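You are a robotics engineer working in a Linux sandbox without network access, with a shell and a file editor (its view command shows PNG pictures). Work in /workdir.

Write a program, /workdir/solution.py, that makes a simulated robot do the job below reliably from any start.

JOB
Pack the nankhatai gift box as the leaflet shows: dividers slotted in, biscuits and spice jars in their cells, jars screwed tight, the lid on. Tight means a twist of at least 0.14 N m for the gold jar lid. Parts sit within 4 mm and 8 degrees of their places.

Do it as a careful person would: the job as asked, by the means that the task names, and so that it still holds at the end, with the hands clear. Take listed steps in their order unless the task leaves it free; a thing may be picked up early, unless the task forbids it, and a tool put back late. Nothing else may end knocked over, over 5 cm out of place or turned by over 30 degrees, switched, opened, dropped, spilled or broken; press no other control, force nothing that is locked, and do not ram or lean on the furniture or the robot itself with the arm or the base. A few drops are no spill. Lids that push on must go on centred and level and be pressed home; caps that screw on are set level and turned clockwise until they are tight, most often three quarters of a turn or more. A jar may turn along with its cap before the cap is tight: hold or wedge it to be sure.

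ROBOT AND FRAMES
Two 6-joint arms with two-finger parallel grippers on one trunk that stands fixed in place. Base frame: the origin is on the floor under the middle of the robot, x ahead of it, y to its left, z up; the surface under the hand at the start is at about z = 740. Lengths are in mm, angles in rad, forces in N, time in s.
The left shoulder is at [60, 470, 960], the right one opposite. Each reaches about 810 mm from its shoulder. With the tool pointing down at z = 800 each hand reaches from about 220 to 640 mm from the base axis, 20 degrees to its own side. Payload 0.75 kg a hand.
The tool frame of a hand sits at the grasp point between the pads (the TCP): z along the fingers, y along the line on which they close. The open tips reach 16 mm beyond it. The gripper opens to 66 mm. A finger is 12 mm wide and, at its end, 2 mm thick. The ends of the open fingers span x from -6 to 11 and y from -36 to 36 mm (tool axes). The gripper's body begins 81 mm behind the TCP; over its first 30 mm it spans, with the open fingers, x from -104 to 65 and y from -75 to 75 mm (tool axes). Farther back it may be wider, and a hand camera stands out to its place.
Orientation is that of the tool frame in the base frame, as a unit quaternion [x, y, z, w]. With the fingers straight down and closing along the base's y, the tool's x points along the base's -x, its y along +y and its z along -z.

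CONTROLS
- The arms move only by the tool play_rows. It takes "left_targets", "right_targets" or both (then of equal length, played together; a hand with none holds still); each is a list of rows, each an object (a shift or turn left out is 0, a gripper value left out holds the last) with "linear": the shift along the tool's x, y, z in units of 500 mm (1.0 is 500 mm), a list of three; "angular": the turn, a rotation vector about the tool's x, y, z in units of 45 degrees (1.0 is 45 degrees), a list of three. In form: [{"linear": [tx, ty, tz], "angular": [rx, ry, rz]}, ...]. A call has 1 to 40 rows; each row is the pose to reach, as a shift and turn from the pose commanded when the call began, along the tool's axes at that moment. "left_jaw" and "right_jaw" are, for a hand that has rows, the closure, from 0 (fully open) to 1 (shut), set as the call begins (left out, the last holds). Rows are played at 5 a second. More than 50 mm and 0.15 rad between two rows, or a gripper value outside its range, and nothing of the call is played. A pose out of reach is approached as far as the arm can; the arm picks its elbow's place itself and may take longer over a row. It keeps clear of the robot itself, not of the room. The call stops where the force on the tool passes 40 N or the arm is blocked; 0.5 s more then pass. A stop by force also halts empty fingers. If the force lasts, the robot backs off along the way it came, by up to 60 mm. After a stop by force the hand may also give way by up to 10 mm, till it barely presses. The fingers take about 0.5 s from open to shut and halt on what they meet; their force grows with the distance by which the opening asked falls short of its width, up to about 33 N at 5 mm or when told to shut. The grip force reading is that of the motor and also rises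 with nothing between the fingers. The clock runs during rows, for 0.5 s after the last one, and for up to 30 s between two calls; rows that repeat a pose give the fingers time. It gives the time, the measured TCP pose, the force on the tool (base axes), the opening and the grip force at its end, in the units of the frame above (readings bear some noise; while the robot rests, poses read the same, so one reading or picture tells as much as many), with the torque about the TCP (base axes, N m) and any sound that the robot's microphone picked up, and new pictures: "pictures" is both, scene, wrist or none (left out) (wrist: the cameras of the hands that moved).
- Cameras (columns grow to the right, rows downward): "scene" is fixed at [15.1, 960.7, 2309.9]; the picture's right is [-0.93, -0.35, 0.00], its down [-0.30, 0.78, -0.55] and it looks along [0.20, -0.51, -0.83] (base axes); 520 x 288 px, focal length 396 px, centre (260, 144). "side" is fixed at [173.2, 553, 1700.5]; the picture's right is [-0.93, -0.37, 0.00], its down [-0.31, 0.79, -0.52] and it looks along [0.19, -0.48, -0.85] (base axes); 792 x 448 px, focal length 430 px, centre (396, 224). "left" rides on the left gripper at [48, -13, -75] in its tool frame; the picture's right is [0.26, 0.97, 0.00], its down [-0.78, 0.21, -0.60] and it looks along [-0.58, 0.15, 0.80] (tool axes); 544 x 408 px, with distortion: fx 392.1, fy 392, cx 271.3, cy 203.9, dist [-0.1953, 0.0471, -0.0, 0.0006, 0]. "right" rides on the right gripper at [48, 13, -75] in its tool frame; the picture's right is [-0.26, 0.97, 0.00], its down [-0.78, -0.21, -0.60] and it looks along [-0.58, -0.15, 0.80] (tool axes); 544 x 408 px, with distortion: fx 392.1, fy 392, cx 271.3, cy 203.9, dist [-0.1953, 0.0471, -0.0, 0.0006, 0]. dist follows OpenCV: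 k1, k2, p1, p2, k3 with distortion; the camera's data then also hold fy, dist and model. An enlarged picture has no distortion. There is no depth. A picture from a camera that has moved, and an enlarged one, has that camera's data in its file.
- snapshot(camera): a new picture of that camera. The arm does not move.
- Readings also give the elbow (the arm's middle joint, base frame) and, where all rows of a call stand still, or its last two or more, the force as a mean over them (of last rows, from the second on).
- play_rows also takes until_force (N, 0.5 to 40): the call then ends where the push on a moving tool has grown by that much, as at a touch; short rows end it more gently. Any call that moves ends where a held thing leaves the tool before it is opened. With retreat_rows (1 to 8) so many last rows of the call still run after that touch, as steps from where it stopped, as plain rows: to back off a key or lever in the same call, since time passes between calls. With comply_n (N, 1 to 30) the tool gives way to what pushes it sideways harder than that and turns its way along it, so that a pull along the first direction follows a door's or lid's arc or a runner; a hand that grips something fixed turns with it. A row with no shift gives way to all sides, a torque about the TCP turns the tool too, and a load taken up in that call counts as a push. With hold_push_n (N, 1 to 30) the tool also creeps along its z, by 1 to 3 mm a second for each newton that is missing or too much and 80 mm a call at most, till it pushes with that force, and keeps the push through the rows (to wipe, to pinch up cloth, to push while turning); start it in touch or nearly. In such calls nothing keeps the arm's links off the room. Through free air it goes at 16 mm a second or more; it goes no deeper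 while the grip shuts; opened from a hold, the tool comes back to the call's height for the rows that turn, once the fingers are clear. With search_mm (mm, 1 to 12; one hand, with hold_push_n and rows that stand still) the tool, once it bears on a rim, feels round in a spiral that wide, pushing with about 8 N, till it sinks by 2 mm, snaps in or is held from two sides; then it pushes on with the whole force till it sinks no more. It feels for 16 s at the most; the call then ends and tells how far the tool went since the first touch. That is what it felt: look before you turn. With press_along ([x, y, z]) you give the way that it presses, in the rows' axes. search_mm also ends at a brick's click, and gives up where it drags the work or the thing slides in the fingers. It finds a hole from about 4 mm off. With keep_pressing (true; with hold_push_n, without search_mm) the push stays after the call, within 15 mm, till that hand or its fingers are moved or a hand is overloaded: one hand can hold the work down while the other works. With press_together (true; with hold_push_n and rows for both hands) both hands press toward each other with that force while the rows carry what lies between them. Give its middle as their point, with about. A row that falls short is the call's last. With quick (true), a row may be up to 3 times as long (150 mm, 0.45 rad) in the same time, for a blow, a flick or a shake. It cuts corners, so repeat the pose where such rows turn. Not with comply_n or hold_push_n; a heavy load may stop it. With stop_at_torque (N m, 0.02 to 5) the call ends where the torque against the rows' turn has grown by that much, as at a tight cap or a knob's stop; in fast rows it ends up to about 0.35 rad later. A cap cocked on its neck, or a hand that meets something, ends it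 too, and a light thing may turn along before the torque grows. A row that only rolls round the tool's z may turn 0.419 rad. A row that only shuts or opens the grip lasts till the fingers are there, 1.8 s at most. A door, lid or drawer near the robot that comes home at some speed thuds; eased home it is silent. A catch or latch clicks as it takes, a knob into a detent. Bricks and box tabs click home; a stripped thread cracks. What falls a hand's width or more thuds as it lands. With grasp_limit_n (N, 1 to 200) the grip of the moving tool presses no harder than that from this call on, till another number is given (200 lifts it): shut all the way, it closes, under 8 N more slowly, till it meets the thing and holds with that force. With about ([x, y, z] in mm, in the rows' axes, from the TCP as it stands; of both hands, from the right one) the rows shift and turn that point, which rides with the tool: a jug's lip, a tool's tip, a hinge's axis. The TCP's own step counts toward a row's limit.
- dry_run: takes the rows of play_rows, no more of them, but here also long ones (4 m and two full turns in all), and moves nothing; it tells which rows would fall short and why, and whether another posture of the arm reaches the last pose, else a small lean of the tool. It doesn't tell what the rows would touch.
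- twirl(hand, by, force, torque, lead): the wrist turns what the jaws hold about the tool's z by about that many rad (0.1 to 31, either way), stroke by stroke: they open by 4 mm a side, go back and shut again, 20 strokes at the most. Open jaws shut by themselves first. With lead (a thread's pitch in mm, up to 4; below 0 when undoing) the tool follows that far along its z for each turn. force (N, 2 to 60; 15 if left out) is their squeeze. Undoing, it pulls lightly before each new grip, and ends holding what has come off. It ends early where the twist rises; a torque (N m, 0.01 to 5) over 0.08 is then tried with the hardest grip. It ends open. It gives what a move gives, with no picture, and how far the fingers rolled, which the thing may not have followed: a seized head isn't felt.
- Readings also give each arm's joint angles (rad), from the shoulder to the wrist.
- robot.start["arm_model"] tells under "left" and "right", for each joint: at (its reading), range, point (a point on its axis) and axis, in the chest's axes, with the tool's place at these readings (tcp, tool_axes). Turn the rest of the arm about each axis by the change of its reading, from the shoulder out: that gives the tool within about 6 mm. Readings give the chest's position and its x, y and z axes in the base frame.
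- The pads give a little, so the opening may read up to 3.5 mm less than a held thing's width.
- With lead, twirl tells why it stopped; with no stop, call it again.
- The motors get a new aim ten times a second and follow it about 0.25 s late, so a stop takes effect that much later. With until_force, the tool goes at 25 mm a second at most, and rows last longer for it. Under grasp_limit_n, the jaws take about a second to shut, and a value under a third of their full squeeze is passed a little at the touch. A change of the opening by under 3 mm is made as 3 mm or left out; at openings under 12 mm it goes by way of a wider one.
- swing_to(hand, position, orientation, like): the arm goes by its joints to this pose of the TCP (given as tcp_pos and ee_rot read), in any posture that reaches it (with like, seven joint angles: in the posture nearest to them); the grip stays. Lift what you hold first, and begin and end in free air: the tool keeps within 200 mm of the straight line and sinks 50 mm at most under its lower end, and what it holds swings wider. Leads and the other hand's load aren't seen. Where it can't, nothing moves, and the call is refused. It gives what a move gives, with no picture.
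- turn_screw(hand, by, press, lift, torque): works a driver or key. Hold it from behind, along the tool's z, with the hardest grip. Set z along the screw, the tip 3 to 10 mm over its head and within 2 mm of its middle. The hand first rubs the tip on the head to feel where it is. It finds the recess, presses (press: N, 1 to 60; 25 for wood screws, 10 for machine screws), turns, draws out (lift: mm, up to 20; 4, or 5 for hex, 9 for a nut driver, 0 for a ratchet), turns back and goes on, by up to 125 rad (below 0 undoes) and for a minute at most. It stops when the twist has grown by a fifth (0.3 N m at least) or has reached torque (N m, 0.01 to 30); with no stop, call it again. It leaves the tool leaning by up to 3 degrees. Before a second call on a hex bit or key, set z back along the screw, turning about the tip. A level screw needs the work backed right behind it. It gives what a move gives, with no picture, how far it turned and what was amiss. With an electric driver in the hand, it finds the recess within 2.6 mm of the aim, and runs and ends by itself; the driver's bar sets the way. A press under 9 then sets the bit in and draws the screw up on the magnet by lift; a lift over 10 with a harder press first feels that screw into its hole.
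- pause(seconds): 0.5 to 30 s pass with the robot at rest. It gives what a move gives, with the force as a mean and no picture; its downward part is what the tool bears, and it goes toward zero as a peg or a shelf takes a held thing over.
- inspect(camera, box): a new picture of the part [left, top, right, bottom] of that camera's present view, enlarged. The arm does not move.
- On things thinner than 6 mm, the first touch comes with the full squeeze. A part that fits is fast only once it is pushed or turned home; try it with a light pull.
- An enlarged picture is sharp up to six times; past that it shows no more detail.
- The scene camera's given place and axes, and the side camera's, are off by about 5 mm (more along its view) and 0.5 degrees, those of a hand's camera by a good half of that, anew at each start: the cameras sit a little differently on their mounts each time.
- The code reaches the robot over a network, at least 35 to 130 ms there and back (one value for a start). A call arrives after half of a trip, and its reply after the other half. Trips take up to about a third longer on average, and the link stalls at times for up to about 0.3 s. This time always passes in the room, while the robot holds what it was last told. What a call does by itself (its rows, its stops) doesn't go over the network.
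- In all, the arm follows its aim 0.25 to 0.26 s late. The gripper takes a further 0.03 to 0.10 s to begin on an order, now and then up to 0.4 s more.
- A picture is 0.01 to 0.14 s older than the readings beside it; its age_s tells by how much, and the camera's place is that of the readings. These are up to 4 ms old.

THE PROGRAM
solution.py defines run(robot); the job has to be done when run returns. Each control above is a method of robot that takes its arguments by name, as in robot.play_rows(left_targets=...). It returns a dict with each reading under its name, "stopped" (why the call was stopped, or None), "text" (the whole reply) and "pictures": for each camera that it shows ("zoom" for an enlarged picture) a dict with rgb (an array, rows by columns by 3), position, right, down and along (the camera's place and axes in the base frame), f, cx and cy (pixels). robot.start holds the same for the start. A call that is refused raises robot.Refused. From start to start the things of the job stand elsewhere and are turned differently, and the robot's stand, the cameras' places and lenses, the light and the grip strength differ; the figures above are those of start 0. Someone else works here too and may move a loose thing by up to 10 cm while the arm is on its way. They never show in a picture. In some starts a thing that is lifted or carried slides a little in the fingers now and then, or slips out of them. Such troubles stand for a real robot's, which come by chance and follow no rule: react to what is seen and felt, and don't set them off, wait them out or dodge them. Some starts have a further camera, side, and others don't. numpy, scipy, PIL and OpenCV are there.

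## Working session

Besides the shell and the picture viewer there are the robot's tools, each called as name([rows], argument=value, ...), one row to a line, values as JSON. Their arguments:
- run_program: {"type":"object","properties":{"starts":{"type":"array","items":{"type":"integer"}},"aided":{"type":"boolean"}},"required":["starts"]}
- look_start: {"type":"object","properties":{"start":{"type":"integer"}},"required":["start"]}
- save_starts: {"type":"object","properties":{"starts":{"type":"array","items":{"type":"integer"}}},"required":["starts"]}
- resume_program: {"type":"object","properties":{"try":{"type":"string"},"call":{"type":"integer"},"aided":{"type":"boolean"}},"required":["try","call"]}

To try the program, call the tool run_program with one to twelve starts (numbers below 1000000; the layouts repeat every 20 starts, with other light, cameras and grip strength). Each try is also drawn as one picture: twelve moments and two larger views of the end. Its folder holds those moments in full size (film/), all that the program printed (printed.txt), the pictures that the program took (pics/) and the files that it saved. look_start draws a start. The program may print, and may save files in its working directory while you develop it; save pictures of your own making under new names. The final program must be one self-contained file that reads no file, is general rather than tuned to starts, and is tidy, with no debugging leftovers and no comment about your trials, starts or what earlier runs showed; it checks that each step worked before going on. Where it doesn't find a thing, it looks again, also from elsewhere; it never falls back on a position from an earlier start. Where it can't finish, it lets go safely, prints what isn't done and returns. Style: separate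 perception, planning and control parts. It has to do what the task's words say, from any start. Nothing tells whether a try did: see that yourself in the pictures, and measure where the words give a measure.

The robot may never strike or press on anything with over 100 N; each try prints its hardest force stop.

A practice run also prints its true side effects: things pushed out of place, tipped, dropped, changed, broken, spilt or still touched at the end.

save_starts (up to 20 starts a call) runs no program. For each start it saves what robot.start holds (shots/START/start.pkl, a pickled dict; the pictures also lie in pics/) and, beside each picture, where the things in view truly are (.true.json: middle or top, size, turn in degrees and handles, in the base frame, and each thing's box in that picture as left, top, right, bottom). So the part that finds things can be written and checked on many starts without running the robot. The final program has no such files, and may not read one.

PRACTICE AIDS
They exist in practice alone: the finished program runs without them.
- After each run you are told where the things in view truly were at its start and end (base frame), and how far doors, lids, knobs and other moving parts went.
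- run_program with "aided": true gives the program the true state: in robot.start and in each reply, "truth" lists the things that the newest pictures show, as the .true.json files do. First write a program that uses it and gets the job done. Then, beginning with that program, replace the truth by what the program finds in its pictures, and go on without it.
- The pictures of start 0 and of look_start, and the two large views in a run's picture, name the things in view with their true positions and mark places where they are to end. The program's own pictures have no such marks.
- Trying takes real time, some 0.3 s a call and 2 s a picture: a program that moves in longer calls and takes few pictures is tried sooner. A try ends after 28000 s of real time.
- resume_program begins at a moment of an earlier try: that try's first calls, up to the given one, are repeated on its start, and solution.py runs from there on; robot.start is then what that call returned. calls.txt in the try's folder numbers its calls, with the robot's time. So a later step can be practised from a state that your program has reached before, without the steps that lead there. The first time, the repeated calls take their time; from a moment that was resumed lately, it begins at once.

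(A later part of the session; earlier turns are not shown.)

```bash
cd /workdir; cat src/f_scene.py src/h_arm.py
```

```text
# =============================================================================
# Perception: what is known of the table, and what the leaflet asks for
# =============================================================================

@dataclass(eq=False)
class Step:
    """One thing to do. The leaflet orders the stages; within one, any order will do."""
    stage: int
    name: str
    kind: Kind              # of the part to put in; None where a jar is to be screwed tight
    place: np.ndarray       # the part's pose in the box
    jar: "Step" = None      # for a jar's lid: the step that packs the jar


def leaflet():
    def packing(stage, kind, x, y, yaw=0.0):
        return Step(stage, f"{kind.name} in its place", kind, flat_pose(x, y, BOX_FLOOR, yaw))

    columns, row = (-62.5, 0.0, 62.5), 57.5
    dividers = [packing(1, LONG_DIVIDER, 0, side * GROOVE_AT[1]) for side in (1, -1)]
    dividers += [packing(2, SHORT_DIVIDER, side * GROOVE_AT[0], 0, np.pi / 2) for side in (1, -1)]
    jars = [packing(3, kind, x, 0) for kind, x in zip((SAFFRON, PISTACHIO, CLOVE), columns)]
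    caps = [Step(4, f"lid on the {jar.kind.name}", JAR_CAP, shifted(jar.place, CAP_SET_ON * EZ), jar) for jar in jars]
    twists = [Step(5, f"{cap.jar.kind.name} screwed tight", None, cap.place, cap.jar) for cap in caps]
    biscuits = [packing(6, kind, x, side * row) for side in (1, -1)
                for kind, x in zip((COCOA, ROSE, CARDAMOM)[::side], columns)]
    return dividers + jars + caps + twists + biscuits + [packing(7, BOX_LID, 0, 0)]


STEPS = leaflet()
UPRIGHT_READING = flat_pose(0, 0, 0, -np.pi / 2)    # of the box's two like poses, the one nearer to this counts
# A jar that is still open and its loose lid have more leeway, for the jar is set right when it is screwed tight.
LEEWAY = {JAR: (11, 3, 20), CLOSED_JAR: (11, 3, 25), CAP: (7, 3, 13), TIGHT_JAR: (2.7, 3, 5.5), BISCUIT: (2.6, 3, 6)}
KINDS = [BOX_LID] + list(dict.fromkeys(step.kind for step in STEPS[:-1] if step.kind))


@dataclass(eq=False)
class Thing:
    kind: Kind
    pose: np.ndarray
    packed: Step = None     # the step that it has fulfilled
    shape: Shape = None     # a jar's shape tells how far its lid has come

    def __post_init__(self):
        self.shape = self.shape or self.kind.shape

    @property
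    def middle(self):
        return apply(self.pose, self.shape.middle * EZ)

    @property
    def play(self):
        """How far it may be from where it was packed, along and about its own axes."""
        return [1, 0.7, 2, 0.003, 0.03, 0.01] if self.shape in DIVIDERS else [1.5, 1.5, 0.1, 0.001, 0.001, 0.04]

    def blocks(self):
        return self.shape.blocks(self.pose)

    def covers(self, point, margin=0.0):
        return self.blocks()[0].aside(point) < margin


class Scene:
    """The box, the parts and what else stands on the table."""
    TABLE_BLOCK = Block(pose((600, 0, TABLE - 100)), np.array([600.0, 1200, 100]))
    UNKNOWN = Block(pose((600, 0, TABLE)), np.array([600.0, 1200, 85]))
    FARTHEST = 735.0    # no hand can take what lies farther ahead

    def __init__(self):
        self.box = None
        self.things = []
        self.traces = []    # where things were before they went missing
        self.misses = []    # the kinds and places of all things that weren't there on a closer look
        self.edges, self.fixtures = None, [self.UNKNOWN]

    def obstacles(self, *without):
        blocks = [block for thing in self.things if thing not in without for block in thing.blocks()]
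        return [self.TABLE_BLOCK] + self.fixtures + blocks + ([] if self.box is None else box_blocks(self.box))

    def loose(self, kind=None):
        return [thing for thing in self.things if not thing.packed and kind in (None, thing.kind)]

    def packed(self):
        return [thing for thing in self.things if thing.packed]

    def packed_for(self, step):
        return next((thing for thing in self.things if thing.packed is step), None)

    def is_done(self, step):
        thing = self.packed_for(step.jar or step)
        wanted = (CLOSED_JAR, TIGHT_JAR) if step.kind else (TIGHT_JAR,)
        return thing is not None and (not step.jar or thing.shape in wanted)

    def to_do(self):
        return [step for step in STEPS if not self.is_done(step)]

    def allows(self, step):
        """Whether all that the leaflet puts before this step is done."""
        return all(other.stage >= step.stage for other in self.to_do())

    def missing(self, kind):
        """How many things of this kind are neither known nor used up."""
        known = [thing for thing in self.things
                 if thing.kind is kind or kind is JAR_CAP and thing.shape in (CLOSED_JAR, TIGHT_JAR)]
        return sum(step.kind is kind for step in STEPS) - len(known)

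    def in_box(self, thing):
        return inverse(self.box) @ thing.pose

    def is_inside(self, thing):
        return np.all(abs(self.in_box(thing)[:2, 3]) < BOX_OUTER)

    def is_covered(self, jar):
        """Whether a loose lid hides this open jar."""
        return jar.shape is JAR and any(cap.shape is CAP and cap.covers(jar.middle) for cap in self.things)

    def place_for(self, step):
        """Where the step's part belongs, in the box's frame; a cap follows its jar."""
        jar = step.jar and self.packed_for(step.jar)
        return flat_pose(*self.in_box(jar)[:2, 3], step.place[2, 3]) if jar else step.place

    def move_box(self, seen):
        """Takes the box, with all that is in it, to where it has been seen."""
        box = flat_pose(*seen[:2, 3], TABLE, yaw_of(seen))
        for thing in self.things:
            if thing.packed or self.is_inside(thing):
                thing.pose = box @ self.in_box(thing)
        self.box = box

    def screens(self):
        return [block for thing in self.things for block in thing.shape.screens(thing.pose)]

    def screens_near(self, thing, *without):
        near = [other for other in self.things if other not in (thing, *without) and other.shape is not LID
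                and other.covers(thing.middle, 120)]
        walls_too = box_blocks(self.box)[1:] if thing.shape is not LID else []
        return [block for other in near for block in other.blocks()] + walls_too

    def outline(self, eye):
        """The outline of the box with the dividers that are in it."""
        out = box_outline(eye)
        for thing in self.packed():
            if thing.shape in DIVIDERS:
                out.include(thing.shape.outline, thing.packed.place, eye)
        return out

    def refit_box(self, picture, leeway=3.5, weakest=0.33):
        """Brings the box's pose up to date if the picture shows it within this leeway, and tells whether it does.

        One stretch of its walls looks much like another, so edges of both directions have to match.
        """
        fit = fit_outline([picture], self.outline, self.box, [5, 5, 1, 0.004, 0.004, 0.05], (20, 12, 6, 3, 2),
                          self.screens())
        is_seen = fit.good(0.45, 30) and fit.weakest >= weakest and norm((fit.pose - self.box)[:2, 3]) < leeway
        if is_seen:
            self.move_box(fit.pose)
        return is_seen

    def refit(self, thing, picture, spread, *without):
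        """Brings a thing's pose up to date if the picture shows it clearly, and gives the fit."""
        near, far = (fit_outline([picture], thing.shape.outline, thing.pose, spread, reaches,
                                 self.screens_near(thing, *without), axes=thing.pose[:3, :3])
                     for reaches in ((4, 2), (14, 8, 4, 2)))
        fit = far if far.merit > 1.25 * near.merit else near
        if thing.shape.is_clear(fit):
            thing.pose = squared_up(picture, fit.pose) if thing.shape is TIGHT_JAR else fit.pose
        return fit

    def shows(self, picture, thing):
        """Whether the picture shows a packed thing's colour, and not that of what lies under it."""
        pixels = picture.project(apply(thing.pose, thing.shape.top * EZ + 8 * RADIAL))
        seen = np.median(sample(picture.tones, pixels[None])[0], 0)
        under = thing.packed.jar.kind.colour if thing.packed.jar else EMPTY_CELL
        return picture.shows(pixels).all() and thing.kind.colour.likeness(seen) > under.likeness(seen)

    def misfit(self, thing, step):
        """How far the thing is from the step's place: aside, in height and in angle."""
        places, at = self.place_for(step) @ thing.shape.alike, self.in_box(thing)
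        off = apply(at, thing.shape.middle * EZ) - apply(places[0], thing.shape.middle * EZ)
        askew = min(norm(difference(at, place)[3:]) for place in places) if thing.shape.turns < 24 else tilt_of(at)
        return np.array([norm(off[:2]), abs(off[2]), askew / DEG])

    def is_in_place(self, thing):
        return np.all(self.misfit(thing, thing.packed) < LEEWAY.get(thing.shape, (3.3, 3, 6)))

    def is_in_cell(self, thing, step):
        """Whether a part stands on the floor of its cell, so that a nudge will set it right."""
        return (thing.shape in (TIGHT_JAR, BISCUIT) and tilt_of(thing.pose) < 8 * DEG
                and np.all(self.misfit(thing, step) < (10, 4, 45)))

    def lose(self, thing):
        self.things.remove(thing)
        self.traces.append(np.r_[thing.middle[:2], TABLE])
        self.misses.append((thing.kind, thing.middle))

    def is_vacant(self, point):
        tall = [block for block in self.fixtures if block.half[2] > MAT] + box_blocks(self.box)[1:]
        return (beyond_table(self.edges, point) < 0 and point[0] < self.FARTHEST
                and all(block.aside(point) > 10 for block in tall)
                and not any(thing.covers(point, 8) for thing in self.things))

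    def supports(self, shape, point):
        """The heights of what a thing may stand on at this point."""
        if box_blocks(self.box)[0].aside(point) < 0:
            return [TABLE + BOX_FLOOR]
        aside = min((block.aside(point) for block in self.fixtures if block.half[2] < MAT), default=np.inf)
        return [TABLE] * bool(aside > -8) + [TABLE + MAT] * bool(aside < shape.solids[0][0][0] + 8)

    def can_rest(self, shape, at):
        """Whether a thing can lie at this pose; what seems to float or to be sunk is a thing of another kind."""
        supports = self.supports(shape, at[:3, 3])
        heaped = box_blocks(self.box)[0].aside(at[:3, 3]) < (LID_HALF[0] if shape is LID else 15)
        return min(supports) - 6 < at[2, 3] < max(supports) + 6 + JAR_TOP * heaped

    def take_stock(self, pictures):
        """Finds the parts that are neither packed nor known already; the clearest sightings count first."""
        found = []
        for kind in filter(self.missing, KINDS):
            spots = [spot for spot in spots_of(kind, pictures)
                     if self.is_vacant(spot[:3, 3]) and clearest(pictures, spot[:3, 3], 1)]
            for spot in spots[:self.missing(kind) + 4]:
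                point = spot[:3, 3]
                fit = fit_resting(clearest(pictures, point, 4), kind.shape, spot, self.supports(kind.shape, point),
                                  self.screens())
                doubts = sum(missed is kind and norm(place - point) < 25 for missed, place in self.misses)
                if fit.good(kind.shape.proof * (0.85 + 0.15 * doubts), 20) and self.can_rest(kind.shape, fit.pose):
                    found.append((fit.share / kind.shape.proof - 0.3 * doubts, Thing(kind, fit.pose)))
        for _, thing in sorted(found, key=lambda sighting: -sighting[0]):
            if self.missing(thing.kind) and self.is_vacant(thing.middle):
                self.things.append(thing)


def pinched(hold, planned):
    """The tool's pose on a thing once the pads have closed: square to it and midway."""
    axis = unit(planned[:3, 1] * [1, 1, 0])
    rotation, pad = aligning(hold[:3, 1], axis) @ hold[:3, :3], apply(hold, PAD)
    return pose(pad - axis * (axis @ pad) - rotation @ PAD, rotation)


def refit_hold(picture, tool, shape, hold):
    """The tool's pose on what it holds, as the picture shows it. The thing may have slid or swung between the pads."""
    def fit(spread, reaches, swing=0 * EX):
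        start = tool @ pose(PAD, turn(swing)) @ pose(-PAD) @ inverse(hold)
        return fit_outline([picture], shape.outline, tool @ inverse(hold), spread, reaches, (), start, tool[:3, :3])

    spin = 0.02 if shape is LID else 0.005
    swings = [0 * EX, 0.14 * EY, -0.14 * EY] + [0.07 * EZ, -0.07 * EZ] * (shape is LID)
    near = fit([0.6, 0.4, 0.4, 0.003, 0.003, spin], (4, 2))
    far = max((fit([4, 0.7, 4, 0.01, 0.1, 2 * spin], (14, 8, 4, 2), swing) for swing in swings),
              key=lambda candidate: candidate.merit)
    best = far if far.merit > 1.4 * near.merit else near
    return inverse(best.pose) @ tool if best.good(0.5, 12) else hold


# =============================================================================
# Control: one arm
# =============================================================================

class Trouble(Exception):
    """Something is not as it should be, so the step has to be begun anew."""


class Blocked(Trouble):
    """The force on a hand has passed its limit."""


@dataclass
class Load:
    thing: Thing
    grip: Grip
    hold: np.ndarray    # the tool's pose on the thing
    origin: np.ndarray  # where the thing was taken from


class Arm:
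    """Moves one hand to true poses, making up for the sag and the friction of its joints."""
    OPEN = 66.0
    STICKINESS = 0.8
    STIFFNESS = np.array([180, 180, 180, 20, 20, 7])
    REVERSAL = np.array([0.7, 0.7, 1.5, 2, 2, 2]) / 1000
    ROLL = np.eye(6)[5]

    def __init__(self, robot, side):
        self.robot, self.side, self.other = robot, side, None
        self.kinematics = Kinematics(robot.start, side)
        self.load = None
        self.read(robot.start)
        self.model = HandModel(self.kinematics, self.reading, robot.start["pictures"][side])
        self.rest = pose((300, 450 * np.sign(self.kinematics.shoulder[1]), 1000), TOOL_DOWN)
        self.cast = np.zeros(3, np.float32)
        self.drag = np.zeros(6)
        self.command = self.joints + self.lag(self.joints, self.drag)

    def read(self, reply):
        self.reading = pose(reply[self.side + "_tcp_pos"],
                            Rotation.from_quat(reply[self.side + "_ee_rot"]).as_matrix())
        self.joints = self.kinematics.inverse(self.reading)
        self.gap = reply[self.side + "_finger_gap"]
        self.torque = np.array(reply[self.side + "_torque"])
        if self.load:
            self.load.thing.pose = self.tool @ inverse(self.load.hold)

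    def call(self, targets, opening=None, **options):
        options[self.side + "_targets"] = [{"linear": (step[:3, 3] / 500).tolist(),
                                            "angular": (rotvec(step) / (np.pi / 4)).tolist()} for step in targets]
        if opening is not None:
            options[self.side + "_jaw"] = float(np.clip(1 - opening / self.OPEN, 0, 1))
        try:
            reply = self.robot.play_rows(**options)
        except self.robot.Refused as refusal:
            raise Trouble(f"the {self.side} arm refused to move: {refusal}") from refusal
        self.read(reply)
        self.other.read(reply)
        if reply["stopped"]:
            self.command = self.joints.copy()
            raise (Blocked if "force" in reply["stopped"] else Trouble)(reply["stopped"])

    @property
    def tool(self):
        return self.model.tool(self.joints)

    def lag(self, q, drag):
        """Command less reading for each joint; drag is +1 or -1 by the way that it last moved."""
        upper, fore = np.sin(q[1] + self.kinematics.crank), np.sin(q[1] + q[2])
        hand = 0.2 * (fore * np.cos(q[4]) + np.cos(q[1] + q[2]) * np.sin(q[4]) * np.cos(q[3]))
        sag = np.array([0, -14 * upper - 12 * fore - 29 * hand, -7 * fore + 4 * hand, 0, -13 * hand, 0])
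        friction = np.array([2.2, 8 + 9 * abs(upper) + 5 * hand, 5.4, 2.8, 3.2, 2.2])
        return (sag + drag * friction * self.STICKINESS) / 1000

    def play(self, commands, opening=None, hold=1):
        """Sends joint commands as rows."""
        rows = [self.command]
        for command in commands:
            rows += sweep(self.kinematics, rows[-1], command, 46.0, 0.14)
        rows = np.array(rows[1:] + rows[-1:] * hold)
        for part in np.array_split(rows, np.ceil(len(rows) / 40)):
            self.call(inverse(self.kinematics.forward(self.command)) @ self.kinematics.forward(part), opening)
            self.command = part[-1]

    def follow(self, path, touch=False, **options):
        """Plays a path of joint angles. With touch, a lag at its end counts as contact, not as drift."""
        before, commands = self.joints, []
        for previous, q in zip([self.joints] + path, path):
            self.drag = np.clip(self.drag + (q - previous) / self.REVERSAL, -1, 1)
            commands.append(q + self.lag(q, self.drag))
        self.play(commands, **options)
        if not touch:
            self.settle(before)

    def settle(self, before):
        """Takes the arm's place in free air as the new base of the friction model."""
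        sag = self.lag(self.joints, 0)
        held = np.clip((self.command - self.joints - sag) / (self.lag(self.joints, 1) - sag), -1, 1)
        self.drag = np.where(abs(self.joints - before) > 0.003, self.drag, held)
        self.command = self.joints + self.lag(self.joints, self.drag)

    def move(self, target, step=8.0, **options):
        self.follow(line(self.model, self.tool, target, step), **options)

    def reach(self, target):
        """Moves to the target, and once more if the hand has come to rest beside it, unless something bears it."""
        for _ in range(3):
            before = self.joints
            self.move(target, step=5, touch=True)
            miss = (self.tool - target)[:3, 3]
            if miss[2] > 7:
                break
            self.settle(before)
            if norm(miss * [1, 1, 0.4]) < 1.1:
                break

    def wiggle(self, target):
        """Circles round the target, so that an edge that has caught can find its way."""
        ways = np.vstack([1.2 * RADIAL[::6], 2.2 * RADIAL[::6], [0 * EX]])
        self.follow(list(self.model.joints(shifted(target, ways))), touch=True)

    def rise(self, height):
        self.move(shifted(self.tool, height * EZ), step=6.0)

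    def press(self, target, force, roll=0.0):
        """Bears down on what the hand touches, straight over the target, and rolls the wrist on by this much."""
        over = shifted(target, (self.tool - target)[2, 3] * EZ)
        q, lower = self.model.joints(shifted(over, np.outer([0, -3], EZ)))
        self.drag = np.clip(self.drag + (lower - q) / self.REVERSAL, -1, 1)
        heights = self.kinematics.forward(q + 1e-3 * np.eye(7, 6))[:, 2, 3]
        command = q + self.lag(q, self.drag) - force * (heights[:6] - heights[6]) / self.STIFFNESS
        self.play([np.r_[command[:5], self.command[5] + roll]], hold=2)

    def relax(self):
        """Stops pushing, so that the hand won't spring away when it lets go."""
        self.drag = np.zeros(6)
        self.play([self.joints + self.lag(self.joints, 0)])

    def shut(self, grip):
        self.call([np.eye(4)], 0, grasp_limit_n=grip.force)
        if not self.holds(grip):
            raise Trouble(f"the {self.side} hand has shut to {self.gap} mm instead of {grip.width} mm")

    def holds(self, grip):
        return max(grip.width - 4.5, 0.3 * grip.width) < self.gap < grip.width + 2

    def open(self, opening):
        self.load = None
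        self.call([np.eye(4)], opening)

    def picture(self):
        shot = self.robot.snapshot(camera=self.side)["pictures"][self.side]
        picture = Picture(shot, self.tool @ self.model.mount, self.cast)
        for sign in (-1, 1):
            picture.hide(apply(self.tool, finger_points(self.gap, sign)))
        return picture

    def twist(self):
        """The clockwise torque that the wrist puts on what it holds, beyond its own friction."""
        return (self.STIFFNESS[5] * (self.command[5] - self.joints[5] - 0.008) + self.torque[2] - 0.03) / 2
```

```bash
cd /workdir; cat src/g_plan.py
```

```text
# =============================================================================
# Planning: grips, and what a pose of the hand costs
# =============================================================================

@dataclass
class Grip:
    """How a part is held and put in its place."""
    tips: float         # height of the fingertips over the part's foot
    width: float        # of the part between the pads
    opening: float      # of the hand on its way to the part
    release: float      # the opening that lets it go
    force: float
    entry: float = 21   # the height over its place at which it may first touch something
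    press: float = 0    # the push that seats it
    slack: float = 4    # how high over its place it may seem to be when it is seated
    hover: float = 36   # the height over its place at which it is lined up
    drop: float = 0     # the height over its place to which it is lowered without pressing
    offsets: tuple = (0,)
    lifts: tuple = (0,)
    yaws: tuple = (0,)
    leans: tuple = (0,)


DIVIDER_GRIP = Grip(9, 2.5, 20, 14, 200, press=8, slack=6.5, offsets=(0, -15, 15, -41, 41, -73, 73), lifts=(0, 4),
                    leans=np.r_[-21:-15:3, -15:-9:2, -9:9:3, 9:15:2, 15:22:3] * DEG)
JAR_GRIP = Grip(23, 46, 64, 53, 20, press=1.5)
GRIPS = {LONG: DIVIDER_GRIP, SHORT: DIVIDER_GRIP, JAR: JAR_GRIP, CLOSED_JAR: JAR_GRIP,
         TIGHT_JAR: Grip(39, 42, 54, 54, 200, press=1.5, yaws=(0, np.pi / 4)),
         CAP: Grip(3, 42, 60, 52, 200, entry=6.5, press=2.5, slack=2, hover=24, drop=2),
         BISCUIT: Grip(15, 49, 62, 53, 4, slack=9, drop=5.5),
         LID: Grip(60, 24, 45, 45, 200, press=18, slack=3, hover=60, yaws=np.arange(0, 180, 15) * DEG)}
WALL_GRIP = Grip(BOX_RIM - 12, 8, 20, 18, 25)
DOME_GRIP = Grip(23, 43.5, 54, 52, 4)
TWIST_GRIP = Grip(41.5, 42, 54, 54, 200, press=1)
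ROLL_LIMIT = 2.85
JOINT_MARGINS = np.array([0.1, 0.035, 0.33, 0.1, 0.1, 0.1])
WEDGE_TURN = 23 * DEG       # how far a jar turns before its corners wedge in its cell
TILTS = np.arange(-36, 37, 6) * DEG

HAND_BODY = np.vstack([block.faces(16) for block in (
    Block(pose((56, 0, -83)), np.array([9, 28, 10])), Block(pose((0, 0, -93)), np.array([28, 72, 12])),
    Block(pose((-67, 0, -119)), np.array([37, 35, 16])), Block(pose((0, 0, -170)), np.array([42, 42, 30])))])


def hand_points(opening):
    levels = (16, 12, 8, 3, -3, -10, -18, -28, -38, -50, -70)
    return np.vstack([finger_points(opening, sign, levels, 4) for sign in (-1, 1)] + [HAND_BODY])


def hold_at(tips, yaw, tilt):
    """Tool poses with the fingers' ends over these points, tilted about the line on which they close."""
    rotation = rot_z(yaw) @ rot_y(-tilt) @ TOOL_DOWN
    rise = PAD_HALF * (np.cos(tilt) + abs(np.sin(tilt)))
    return pose(tips + np.multiply.outer(rise, EZ) - rotation @ PAD, rotation)


def strain(model, tools):
    """A hand does fine work best upright and with its elbow well bent; out of reach costs infinity."""
    q = model.joints(tools)
    low, high = model.kinematics.limits.T
    cost = (tilt_of(tools) / (22 * DEG)) ** 2 + (np.maximum(1.0 - q[..., 2], 0) / 0.27) ** 2 + 0.02 * q[..., 5] ** 2
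    return np.where(np.all((q > low + JOINT_MARGINS) & (q < high - JOINT_MARGINS), -1), cost, np.inf)


def clearances(tools, points, blocks):
    """The least distance of these points of the tool from each block that is near, for each pose."""
    placed = apply_each(tools, points)
    near = [block for block in blocks if block.distance(tools[:, :3, 3]).min() < norm(points).max() + 30]
    return np.stack([block.distance(placed).min(-1) for block in near] + [np.full(len(tools), 99.0)], -1)


def effort(model, tools, opening, blocks, room=5.0):
    """The strain of each pose, and more where the hand has less than this room."""
    cost = strain(model, tools)
    worth = cost < cost.min() + 12
    if blocks and worth.any():
        lack = np.maximum(room - clearances(tools[worth], hand_points(opening), blocks), 0)
        cost[worth] += ((lack / (0.5 * room)) ** 2).sum(-1)
    return np.where(worth, cost, np.inf)


# =============================================================================
# Planning: where to look from, and the way there
# =============================================================================

ROW_TURN = 0.11
SIGHT = unit(np.array([0, -0.27, 1]))   # in the camera's axes: the part of the picture that the fingers leave free


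def heading(model, point):
    away = point - model.kinematics.shoulder
    return np.arctan2(away[1], away[0])


def viewpoint(model, blocks, target, distance, out=0, aside=0, roll=0, facing=None):
    """The tool pose nearest to these wishes (in degrees) from which the camera has the target in view."""
    outward = rot_z(heading(model, target))
    wish = ((outward if facing is None else rot_z(facing))
            @ rot_y(-out * DEG) @ rot_x(aside * DEG) @ rot_z(roll * DEG) @ TOOL_DOWN)
    more_out, farther = grid(range(0, 60, 4), (1, 1.1, 1.2, 1.35, 1.5, 1.8, 2.2)).T
    rotation = outward @ rot_y(-more_out * DEG) @ outward.T @ wish
    seen = apply(model.mount, np.outer(distance * farther, SIGHT))
    tools = pose(target - np.einsum("nij,nj->ni", rotation, seen), rotation)
    cost = (more_out / 15 + 4 * (farther - 1) + 1e-3 * strain(model, tools) + 2 * (model.joints(tools)[:, 2] < 0.5)
            + np.maximum(25 - clearances(tools, hand_points(66), blocks).min(-1), 0))
    return tools[cost.argmin()] if cost.min() < 20 else None


def line(model, a, b, step):
    """Joint angles along the straight way between two true poses."""
    change = difference(b, a)
    count = int(np.ceil(max(norm(change[:3]) / step, norm(change[3:]) / ROW_TURN, 1e-3)))
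    return [model.joints(nudged(a, change * k / count)) for k in range(1, count + 1)]


def sweep(kinematics, a, b, step=35.0, angle=ROW_TURN):
    """Joint angles along the straight way between two sets of joint angles."""
    change = np.diff(kinematics.forward(np.linspace(a, b, 21)), axis=0)
    shift, turned = norm(change[:, :3, 3]).max(), norm(change[:, :3, :3].reshape(-1, 9)).max() / np.sqrt(2)
    return list(np.linspace(a, b, 1 + int(np.ceil(20 * max(shift / step, turned / angle, 1e-3))))[1:])


def route(model, start, target, points, blocks):
    """Joint angles of a way up, across and down on which these points of the tool keep clear."""
    far = norm(target[:2, 3] - start[:2, 3]) > 120
    ways = []
    for floor in np.arange(72 if far else 0, 260, 18) + TABLE:
        up, over = (shifted(tool, max(0, floor - apply(tool, points)[:, 2].min()) * EZ) for tool in (start, target))
        across = sweep(model.kinematics, model.joints(up), model.joints(over))
        room = clearances(model.tool(np.array([model.joints(up)] + across)), points, blocks).min()
        ways.append((min(room, 12) - 0.01 * floor, up, over, across))
        if room > 12:
            break
    _, up, over, across = max(ways, key=lambda way: way[0])
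    rise = line(model, start, up, 25) + [model.joints(up)] if up[2, 3] > start[2, 3] + 1 else []
    fall = [model.joints(over)] + line(model, over, target, 15) if over[2, 3] > target[2, 3] + 1 else []
    return rise + across + fall


# =============================================================================
# Planning: how to take a part and how to put it in
# =============================================================================

@dataclass
class Option:
    """The ways in which one hand can take a part: as it will hold it, as it takes it, and what that costs."""
    model: HandModel
    holds: np.ndarray
    grasps: np.ndarray
    costs: np.ndarray


def grip_for(scene, thing):
    """In the box the hand opens less, and there is no room for it beside a biscuit's case."""
    grip = GRIPS[thing.shape]
    if not scene.is_inside(thing):
        return grip
    if thing.shape is BISCUIT and scene.in_box(thing)[2, 3] < BOX_FLOOR + 4:
        return DOME_GRIP
    return replace(grip, opening=grip.release)


def take_option(model, scene, thing, roughly=False):
    """A divider at the edge of reach may be taken by a hand that leans; it straightens as it comes free.

    The deeper such a grip, the more it binds the divider in its holder.
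    """
    grip, blocks = grip_for(scene, thing), [] if roughly else scene.obstacles(thing)
    offset, lift, yaw, tilt = grid(grip.offsets, grip.lifts, grip.yaws, TILTS).T
    holds = hold_at(np.outer(offset, EX) + np.outer(grip.tips + lift, EZ), yaw, tilt)
    leans, pivot = np.array(grip.leans, float), pose((grip.tips + PAD_HALF) * EZ)
    changes = (pivot @ pose(rotation=rot_x(leans)) @ inverse(pivot))[:, None] @ thing.shape.alike
    grasps = changes.reshape(-1, 4, 4) @ holds[:, None]
    binding = np.outer(1 - lift / 10, np.repeat(leans / (4 * DEG), thing.shape.turns) ** 2)
    costs = (effort(model, thing.pose @ grasps, grip.opening, blocks) + binding
             + ((offset / 70) ** 2 + lift / 3)[:, None])
    keep = np.isfinite(costs.min(1))
    return Option(model, holds[keep], grasps[np.arange(len(holds)), costs.argmin(1)][keep], costs.min(1)[keep])


def choose_thing(models, scene, step):
    """The loose part for this step: one that lies amiss in the box, else the easiest to take."""
    def cost(thing):
        options = [take_option(model, scene, thing) for model in models]
        amiss = norm((scene.in_box(thing) - step.place)[:2, 3]) / 100 - 100 if scene.is_inside(thing) else 0
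        return min(option.costs.min(initial=np.inf) for option in options) + amiss
    return min(scene.loose(step.kind), key=cost, default=None)


def placing_effort(model, scene, thing, step, holds):
    grip = GRIPS[thing.shape]
    tools = scene.box @ shifted(scene.place_for(step), grip.drop * EZ) @ thing.shape.alike @ holds[:, None]
    return effort(model, tools, grip.release, scene.obstacles(thing), room=3.5)


def plan_grasp(model, scene, thing, step):
    """The cost of the best way for this hand to pack the thing, and the tool's pose on the thing."""
    option = take_option(model, scene, thing)
    if not len(option.costs):
        return np.inf, None
    costs = option.costs + placing_effort(model, scene, thing, step, option.holds).min(1)
    return costs.min(), option.grasps[costs.argmin()]


def plan_place(model, scene, thing, step, hold):
    """The cost of the best way to put in the thing as it is held, and its pose in the box then."""
    costs = placing_effort(model, scene, thing, step, hold[None])[0]
    return costs.min(), scene.place_for(step) @ thing.shape.alike[costs.argmin()]


def upright(model, tips, roll):
    """The upright tool pose with the fingers' ends round this point and the wrist rolled to this angle."""
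    tool = model.tool(np.r_[model.joints(hold_at(tips, 0.0, 0.0))[:5], roll])
    return hold_at(tips, yaw_of(tool @ pose(rotation=TOOL_DOWN)), 0.0)


def twist_costs(model, boxes, step):
    return 2 * strain(model, pose((boxes @ step.place)[..., :3, 3] + PAD[2] * EZ, TOOL_DOWN))


# =============================================================================
# Planning: where to slide the box so that the hands reach into it
# =============================================================================

class BoxMap:
    """The places (x, y, yaw) to which the box can be slid, and the shortest way to each that keeps clear."""
    AXES = np.arange(270, 700, 10), np.arange(-250, 251, 5), np.arange(-180, 180, 10) * DEG
    STRIDE = np.array([10, 5, 17])

    def __init__(self, scene):
        self.start = np.r_[scene.box[:2, 3], yaw_of(scene.box)]
        cells = grid(*self.AXES)
        overhang = beyond_table(scene.edges, cells) + 100
        room = self.room(scene, cells)
        first = (norm(cells[:, :2] - self.start[:2]) + 100 * abs(wrapped(cells[:, 2] - self.start[2]))).argmin()
        usable = (room > min(5, room[first] - 2)) & (overhang < max(30, overhang[first] + 1))
        self.cells, room, overhang = cells[usable], room[usable], overhang[usable]
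        number = np.where(usable, np.cumsum(usable) - 1, -1)
        nodes = np.pad(number.reshape([len(axis) for axis in self.AXES]), [(1, 1), (1, 1), (0, 0)], constant_values=-1)
        links = []
        for move in grid(*[(-1, 0, 1)] * 3):
            other = np.roll(nodes, move.astype(int), (0, 1, 2))
            a, b = (side[(nodes >= 0) & (other >= 0)] for side in (nodes, other))
            links.append([norm(move * self.STRIDE) * (1 + np.maximum(14 - room[b], 0) / 4), a, b])
        length, a, b = np.concatenate(links, 1)
        graph = sparse.csr_matrix((length, (a.astype(int), b.astype(int))), (len(room), len(room)))
        length, self.previous = sparse.csgraph.dijkstra(graph, indices=number[first], return_predecessors=True)
        self.goals = np.flatnonzero(np.isfinite(length) & (room > 9) & (self.cells[:, 0] < 560)
                                    & ((room < 16) | (self.cells[:, 1] % 20 == 0)))
        self.places = flat_pose(*self.cells[self.goals, :2].T, TABLE, self.cells[self.goals, 2])
        self.drawback = ((np.maximum(overhang, 0) / 50) ** 2 + length / 800)[self.goals]

    @staticmethod
    def room(scene, cells):
        """The distance of the box's foot from everything else, at each of these places."""
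        corner, step = np.array([100.0, -420.0]), 2.0
        spots = np.stack(np.broadcast_arrays(*np.ogrid[100:860:step, -420:420:step], TABLE), -1)
        blocks = scene.fixtures + [thing.blocks()[0] for thing in scene.loose() if not scene.is_inside(thing)]
        free = np.min([block.aside(spots) for block in blocks] + [np.full(spots.shape[:2], 99.0)], 0)
        foot = box_blocks(np.eye(4))[0].faces(15)
        foot = foot[(foot[:, 2] < 1) & np.any(abs(foot[:, :2]) > BOX_FOOT - 1, 1)]
        room, rotations = np.inf, rot_z(cells[:, 2])[:, :2]
        for point in foot:
            x, y = np.rint((cells[:, :2] + rotations @ point - corner) / step).astype(int).T
            room = np.minimum(room, free[x, y])
        return room

    def path(self, goal):
        """Poses of the box on its way to one of the places."""
        nodes = [self.goals[goal]]
        while self.previous[nodes[-1]] >= 0:
            nodes.append(self.previous[nodes[-1]])
        way = np.vstack([self.start, self.cells[nodes[-2::-1] or nodes]])
        way[:, 2] = np.unwrap(way[:, 2])
        for _ in range(2):
            way[1:-1] = (way[:-2] + 2 * way[1:-1] + way[2:]) / 4
        return flat_pose(way[:, 0], way[:, 1], TABLE, way[:, 2])


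def step_costs(models, scene, step, boxes, options=None):
    """What a step would cost with the box at each of these places."""
    if step.kind is None:
        return np.min([twist_costs(model, boxes, step) for model in models], 0)
    if options is None:
        options = [take_option(model, scene, thing, True) for model in models for thing in scene.loose(step.kind)]
    least = min((option.costs.min(initial=np.inf) for option in options), default=np.inf)
    places = step.place @ step.kind.shape.alike[::1 + step.kind.shape.turns // 12]
    best, tried = np.full(len(boxes), np.inf), set()
    for option in sorted(options, key=lambda option: option.costs.min(initial=np.inf)):
        for hold, cost in zip(option.holds, option.costs):
            key = (option.model, hold.tobytes())
            if cost < least + 2.5 and key not in tried:
                tried.add(key)
                best = np.minimum(best, cost - least + strain(option.model, boxes[:, None] @ (places @ hold)).min(1))
    return best


def easiest_step(models, scene):
    """Of the steps that the leaflet allows now, the one that suits the box's place best."""
    return min(filter(scene.allows, scene.to_do()),
               key=lambda step: step_costs(models, scene, step, scene.box[None])[0])


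def wall_holds():
    holds = []
    for axis, normal, along in walls():
        offset, yaw, tilt = grid(range(-72, 73, 12), np.array([0.5, -0.5] if axis == 0 else [0, 1]) * np.pi,
                                 np.array([-20, 0, 20]) * DEG).T
        middle = normal * (BOX_OUTER[axis] + BOX_INNER[axis]) / 2 + WALL_GRIP.tips * EZ
        holds.append(hold_at(middle + np.outer(offset, along), yaw, tilt))
    return np.concatenate(holds)


@dataclass
class Slide:
    model: HandModel
    hold: np.ndarray    # the tool's pose on the box's wall
    path: np.ndarray    # the box's poses


def plan_slide(models, free_models, scene, step, options=None):
    """A slide of the box that eases this step and the next ones by enough to be worth it, or None."""
    if step_costs(models, scene, step, scene.box[None], options)[0] < 0.8:
        return None
    box_map = BoxMap(scene)
    boxes = np.concatenate([box_map.places, scene.box[None]])
    costs = np.minimum(step_costs(models, scene, step, boxes, options), 30 + norm(boxes[:, :2, 3]) / 50)
    for count, later in enumerate([other for other in scene.to_do() if other is not step][:6], 1):
        costs += 0.8 ** count * np.minimum(step_costs(models, scene, later, boxes), 2.5)
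    gain = costs[-1] - costs[:-1] - box_map.drawback - 0.8
    yaws = box_map.cells[box_map.goals, 2]
    goals = [goal for yaw in np.unique(yaws) for goal in np.argsort(-gain * (yaws == yaw))[:4]
             if gain[goal] > 0 and yaws[goal] == yaw]
    holds, slides = wall_holds(), []
    for model in free_models if goals else ():
        first = effort(model, scene.box @ holds, WALL_GRIP.opening, scene.obstacles(), room=4.0)
        best = np.argsort(first)[:60]
        for goal in goals:
            path = box_map.path(goal)
            tools = path @ holds[best, None]
            jumps = abs(np.diff(model.joints(tools)[..., 5], axis=1)).max(1) > 1
            worth = gain[goal] - 0.25 * (first[best] + strain(model, tools).max(1)) - 99 * jumps
            slides += [(worth[k], Slide(model, holds[best[k]], path)) for k in np.argsort(-worth)[:3] if worth[k] > 0]
    outside = scene.fixtures + [block for thing in scene.loose() if not scene.is_inside(thing)
                                for block in thing.blocks()]
    for _, slide in sorted(slides, key=lambda slide: -slide[0]):
        if clearances(slide.path @ slide.hold, hand_points(WALL_GRIP.opening), outside).min() > 4:
            return slide
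    return None
```

```bash
cd /workdir; sed -n 1,260p src/i_job.py
```

```text
# =============================================================================
# Control: looking about
# =============================================================================

class Scout:
    """Moves the hands, one at a time, and keeps the scene up to date with their cameras."""
    ROUGHLY = [20, 20, 15, 0.1, 0.1, 0.1]
    CALIBRATION_VIEWS = [(420, 10, 0, 0), (320, 10, 0, 0), (230, 25, 0, 0), (400, 40, 0, 0), (250, 15, 25, 40),
                         (250, 20, 0, 90), (250, 15, -25, -40), (250, 20, 0, -90), (350, 30, -20, -30),
                         (350, 30, 20, 30)]
    SURVEY_AIMS = [(330, 60), (470, 60), (610, 60), (610, 270), (470, 270), (330, 270),
                   (330, 480), (470, 480), (610, 480)]

    def __init__(self, robot):
        self.scene = Scene()
        self.arms = left, right = Arm(robot, "left"), Arm(robot, "right")
        left.other, right.other = right, left
        self.models = [arm.model for arm in self.arms]

    def travel(self, arm, target, opening=None):
        points, thing = hand_points(opening or arm.gap), arm.load and arm.load.thing
        if thing:
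            points = np.vstack([points] + [block.faces(10) for block in thing.shape.blocks(inverse(arm.load.hold))])
        arm.follow(route(arm.model, arm.tool, target, points, self.scene.obstacles(thing)), opening=opening)

    def park(self, arm):
        if norm(difference(arm.tool, arm.rest)[:3]) > 80:
            self.travel(arm, arm.rest)

    def go(self, arm, target, opening=None):
        self.park(arm.other)
        self.travel(arm, target, opening)

    def look(self, arm, target, *wishes, **more):
        tool = viewpoint(arm.model, self.scene.obstacles(), np.array(target, float), *wishes, **more)
        if tool is None:
            raise Trouble(f"the {arm.side} hand has no place to look from")
        self.go(arm, tool, None if arm.load else Arm.OPEN)
        return arm.picture()

    def look_over(self, arm, middle, aside=0):
        """A picture of the whole box or lid."""
        return self.look(arm, middle - 45 * rot_z(heading(arm.model, middle))[:, 0], 320, -12, aside)

    def nearest_arm(self, point):
        return min(self.arms, key=lambda arm: norm(point - arm.kinematics.shoulder) + 1000 * bool(arm.load))

    def calibrate(self):
        """Each hand looks at the box from many sides; all begins anew if the box moves meanwhile."""
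        for attempt, aim in enumerate(((500, 0), (420, 120), (420, -80), (500, 0), (350, 0)), 1):
            rough = search_box(self.look(self.arms[0], aim + (TABLE,), 450, 10), self.ROUGHLY, UPRIGHT_READING)
            if rough and self.calibrate_on(Calibration(self.models, rough.pose, 70 * attempt)):
                return
        raise Trouble("the box is not to be found")

    def calibrate_on(self, calibration):
        for arm in self.arms:
            floors, misses = [], 0
            for view in self.CALIBRATION_VIEWS:
                floor = self.sight_box(arm, calibration, view)
                floors += [] if floor is None else [floor]
                misses += floor is None
                if misses == 3:
                    return False
            arm.cast += np.median(np.vstack(floors), 0) - WHITE
        self.scene.box = calibration.box
        return any(self.sight_box(self.arms[0], calibration, view) is not None for view in self.CALIBRATION_VIEWS[1:3])

    def sight_box(self, arm, calibration, view):
        """Adds a view to the calibration and gives the tones of the box's floor in it; None if it is of no use."""
        picture = self.look(arm, calibration.box[:3, 3], *view)
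        fit = fit_box(picture, self.ROUGHLY, calibration.box)
        if fit and calibration.add(arm.model, arm.joints, picture, fit):
            return floor_tones(picture, fit.pose)
        return None

    def survey(self, out=-10):
        """Pictures of the whole table."""
        return [self.look(arm, (x, y * np.sign(arm.rest[1, 3]), TABLE + 10), 390, out, facing=0)
                for arm in self.arms for x, y in self.SURVEY_AIMS]

    def explore(self):
        self.calibrate()
        pictures = self.survey()
        self.find_box(self.arms[1])
        self.scene.edges, self.scene.fixtures = find_surroundings(pictures, self.scene.box)
        self.scene.take_stock(pictures)
        if not self.knows_all():
            self.scene.take_stock(self.survey(out=12))

    def knows_all(self):
        return not any(self.scene.missing(kind) for kind in KINDS)

    def follow_traces(self):
        """Looks for what has gone missing around the places where it last was."""
        while self.scene.traces:
            trace = self.scene.traces.pop()
            for out, aside in ((-10, 0), (10, 20), (10, -20)):
                if not self.knows_all():
                    self.scene.take_stock([self.look(self.nearest_arm(trace), trace, 340, out, aside)])

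    def find_box(self, arm):
        """A picture of the box, which is searched for if it isn't where it was."""
        for aside in (0, 20, -20):
            picture = self.look_over(arm, self.scene.box[:3, 3] + BOX_RIM * EZ, aside)
            if self.scene.refit_box(picture, leeway=40):
                return picture
            wide = self.look(arm, self.scene.box[:3, 3], 450, 0, aside)
            fit = search_box(wide, [20, 20, 2, 0.01, 0.01, 0.1], self.scene.box)
            if fit:
                self.scene.move_box(fit.pose)
        raise Trouble("the box is not to be found")

    def look_closely(self, arm, thing, aside=0):
        if thing.shape in DIVIDERS:
            facing = heading(arm.model, thing.middle)
            facing += wrapped(yaw_of(thing.pose) + np.pi / 2 - facing, np.pi)
            return self.look(arm, thing.middle, 260, 8, aside, facing=facing)
        if thing.shape is LID:
            return self.look_over(arm, thing.middle, aside)
        return self.look(arm, thing.middle, 190, 8 if thing.shape is CAP else -12, aside)

    def locate(self, arm, thing):
        """Finds a loose thing again from close by."""
        scene = self.scene
        for aside in (0, 22):
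            picture = self.look_closely(arm, thing, aside)
            fit = fit_resting([picture], thing.shape, flat_pose(*thing.middle, yaw_of(thing.pose)),
                              scene.supports(thing.shape, thing.middle), scene.screens_near(thing))
            if thing.shape.is_clear(fit) and scene.can_rest(thing.shape, fit.pose):
                thing.pose = fit.pose
                return
        scene.lose(thing)
        raise Trouble(f"the {thing.kind.name} is no longer where it was")

    def measure(self, arm, thing, aside=0):
        """A close picture of a packed thing, by which it and the box are brought up to date."""
        picture = self.look_closely(arm, thing, aside)
        self.scene.refit_box(picture)
        return picture, self.scene.refit(thing, picture, thing.play)

    def check_box(self, arm, new=None, closely=False):
        """Looks into the box. What isn't in its place on a closer look counts as loose again."""
        scene, overview = self.scene, self.find_box(arm)
        for thing in scene.packed():
            if thing.shape in DIVIDERS and thing is not new or scene.is_covered(thing):
                continue
            for aside in (0, 18) if closely or thing is new and thing.shape is BISCUIT else (None, 0, 18):
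                if aside is None:
                    picture, fit = overview, scene.refit(thing, overview, thing.play)
                else:
                    picture, fit = self.measure(arm, thing, aside)
                if thing.shape in DIVIDERS:
                    is_there = thing.shape.is_clear(fit)
                else:
                    is_there = fit.good(0.35, 15) and (thing is not new or scene.shows(picture, thing))
                if is_there and scene.is_in_place(thing):
                    break
            else:
                print(f"The {thing.kind.name} isn't in its place.")
                thing.packed = None


# =============================================================================
# Control: the job
# =============================================================================

class Packer(Scout):
    """Works through the leaflet's steps; after any trouble it looks again and takes up the work anew."""
    PATIENCE = 25
    TIGHT = 0.14        # N m
    FULL_THREAD = 5.5   # rad; a cap that feels tight sooner is tried once more

    def work(self):
        self.explore()
        setbacks = 0
        while self.scene.to_do() and setbacks < self.PATIENCE:
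            count = len(self.scene.to_do())
            try:
                self.do(easiest_step(self.models, self.scene))
            except Trouble as trouble:
                print(f"Trouble: {trouble}.")
                self.recover()
            setbacks += len(self.scene.to_do()) >= count

    def do(self, step):
        scene = self.scene
        if step.kind is None:
            self.bring_box(step)
            return scene.allows(step) and self.tighten(step)
        for out in (-10, 12):
            if not scene.loose(step.kind):
                scene.take_stock(self.survey(out))
        thing = choose_thing(self.models, scene, step)
        if thing is None:
            raise Trouble(f"no {step.kind.name} is to be found")
        self.bring_box(step, [take_option(model, scene, thing) for model in self.models])
        if thing.shape is LID and not scene.is_inside(thing):
            self.check_box(self.nearest_arm(scene.box[:3, 3]), closely=True)
        if not scene.allows(step):
            return None
        arm = min(self.arms, key=lambda arm: plan_grasp(arm.model, scene, thing, step)[0])
        if step.jar:
            self.measure(arm, scene.packed_for(step.jar))
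        self.locate(arm, thing)
        self.grasp(arm, thing, step)
        if scene.is_in_cell(thing, step):
            self.nudge(arm, step)
        else:
            self.lift(arm)
            self.put(arm, step)
        return self.check_lid(arm, thing) if thing.shape is LID else self.check_part(arm, thing, step)

    def bring_box(self, step, options=None):
        """Slides the box to where the step can be done well."""
        for _ in range(3):
            free = [arm.model for arm in self.arms if not arm.load]
            slide = plan_slide(self.models, free, self.scene, step, options)
            if slide is None:
                return
            self.slide_box(self.arms[self.models.index(slide.model)], slide)

    def slide_box(self, arm, slide):
        scene = self.scene
        for _ in range(2):
            self.find_box(arm)
            if norm(difference(scene.box, slide.path[0])[:3]) > 6:
                return
            self.go(arm, shifted(scene.box @ slide.hold, 28 * EZ), WALL_GRIP.opening)
            if scene.refit_box(arm.picture(), weakest=-1):
                break
        arm.move(scene.box @ slide.hold)
        arm.shut(WALL_GRIP)
        hold = inverse(scene.box) @ arm.tool
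        tools = [arm.tool] + list(slide.path[1:] @ hold)
        try:
            arm.follow([q for a, b in zip(tools, tools[1:]) for q in line(arm.model, a, b, 8)], touch=True)
        finally:
            scene.move_box(arm.tool @ inverse(hold))
        arm.relax()
        arm.open(WALL_GRIP.release)
        arm.rise(45)
        self.check_box(arm)

    def grasp(self, arm, thing, step):
        scene = self.scene
        for _ in range(3):
            grip, before = grip_for(scene, thing), thing.pose
            cost, grasp = plan_grasp(arm.model, scene, thing, step)
            if not np.isfinite(cost):
                raise Trouble(f"the {thing.kind.name} is out of reach")
            self.go(arm, thing.pose @ shifted(grasp, (thing.shape.top - grip.tips + 14) * EZ), grip.opening)
            picture, lean = arm.picture(), 0.015 + 0.4 * tilt_of(thing.pose)
            if scene.is_inside(thing):
                scene.refit_box(picture)
            if not thing.shape.is_clear(scene.refit(thing, picture, [2.5, 2.5, 1.5, lean, lean, 0.04])):
                self.locate(arm, thing)
            elif is_slight(difference(thing.pose, before), 4, 5 * DEG):
```

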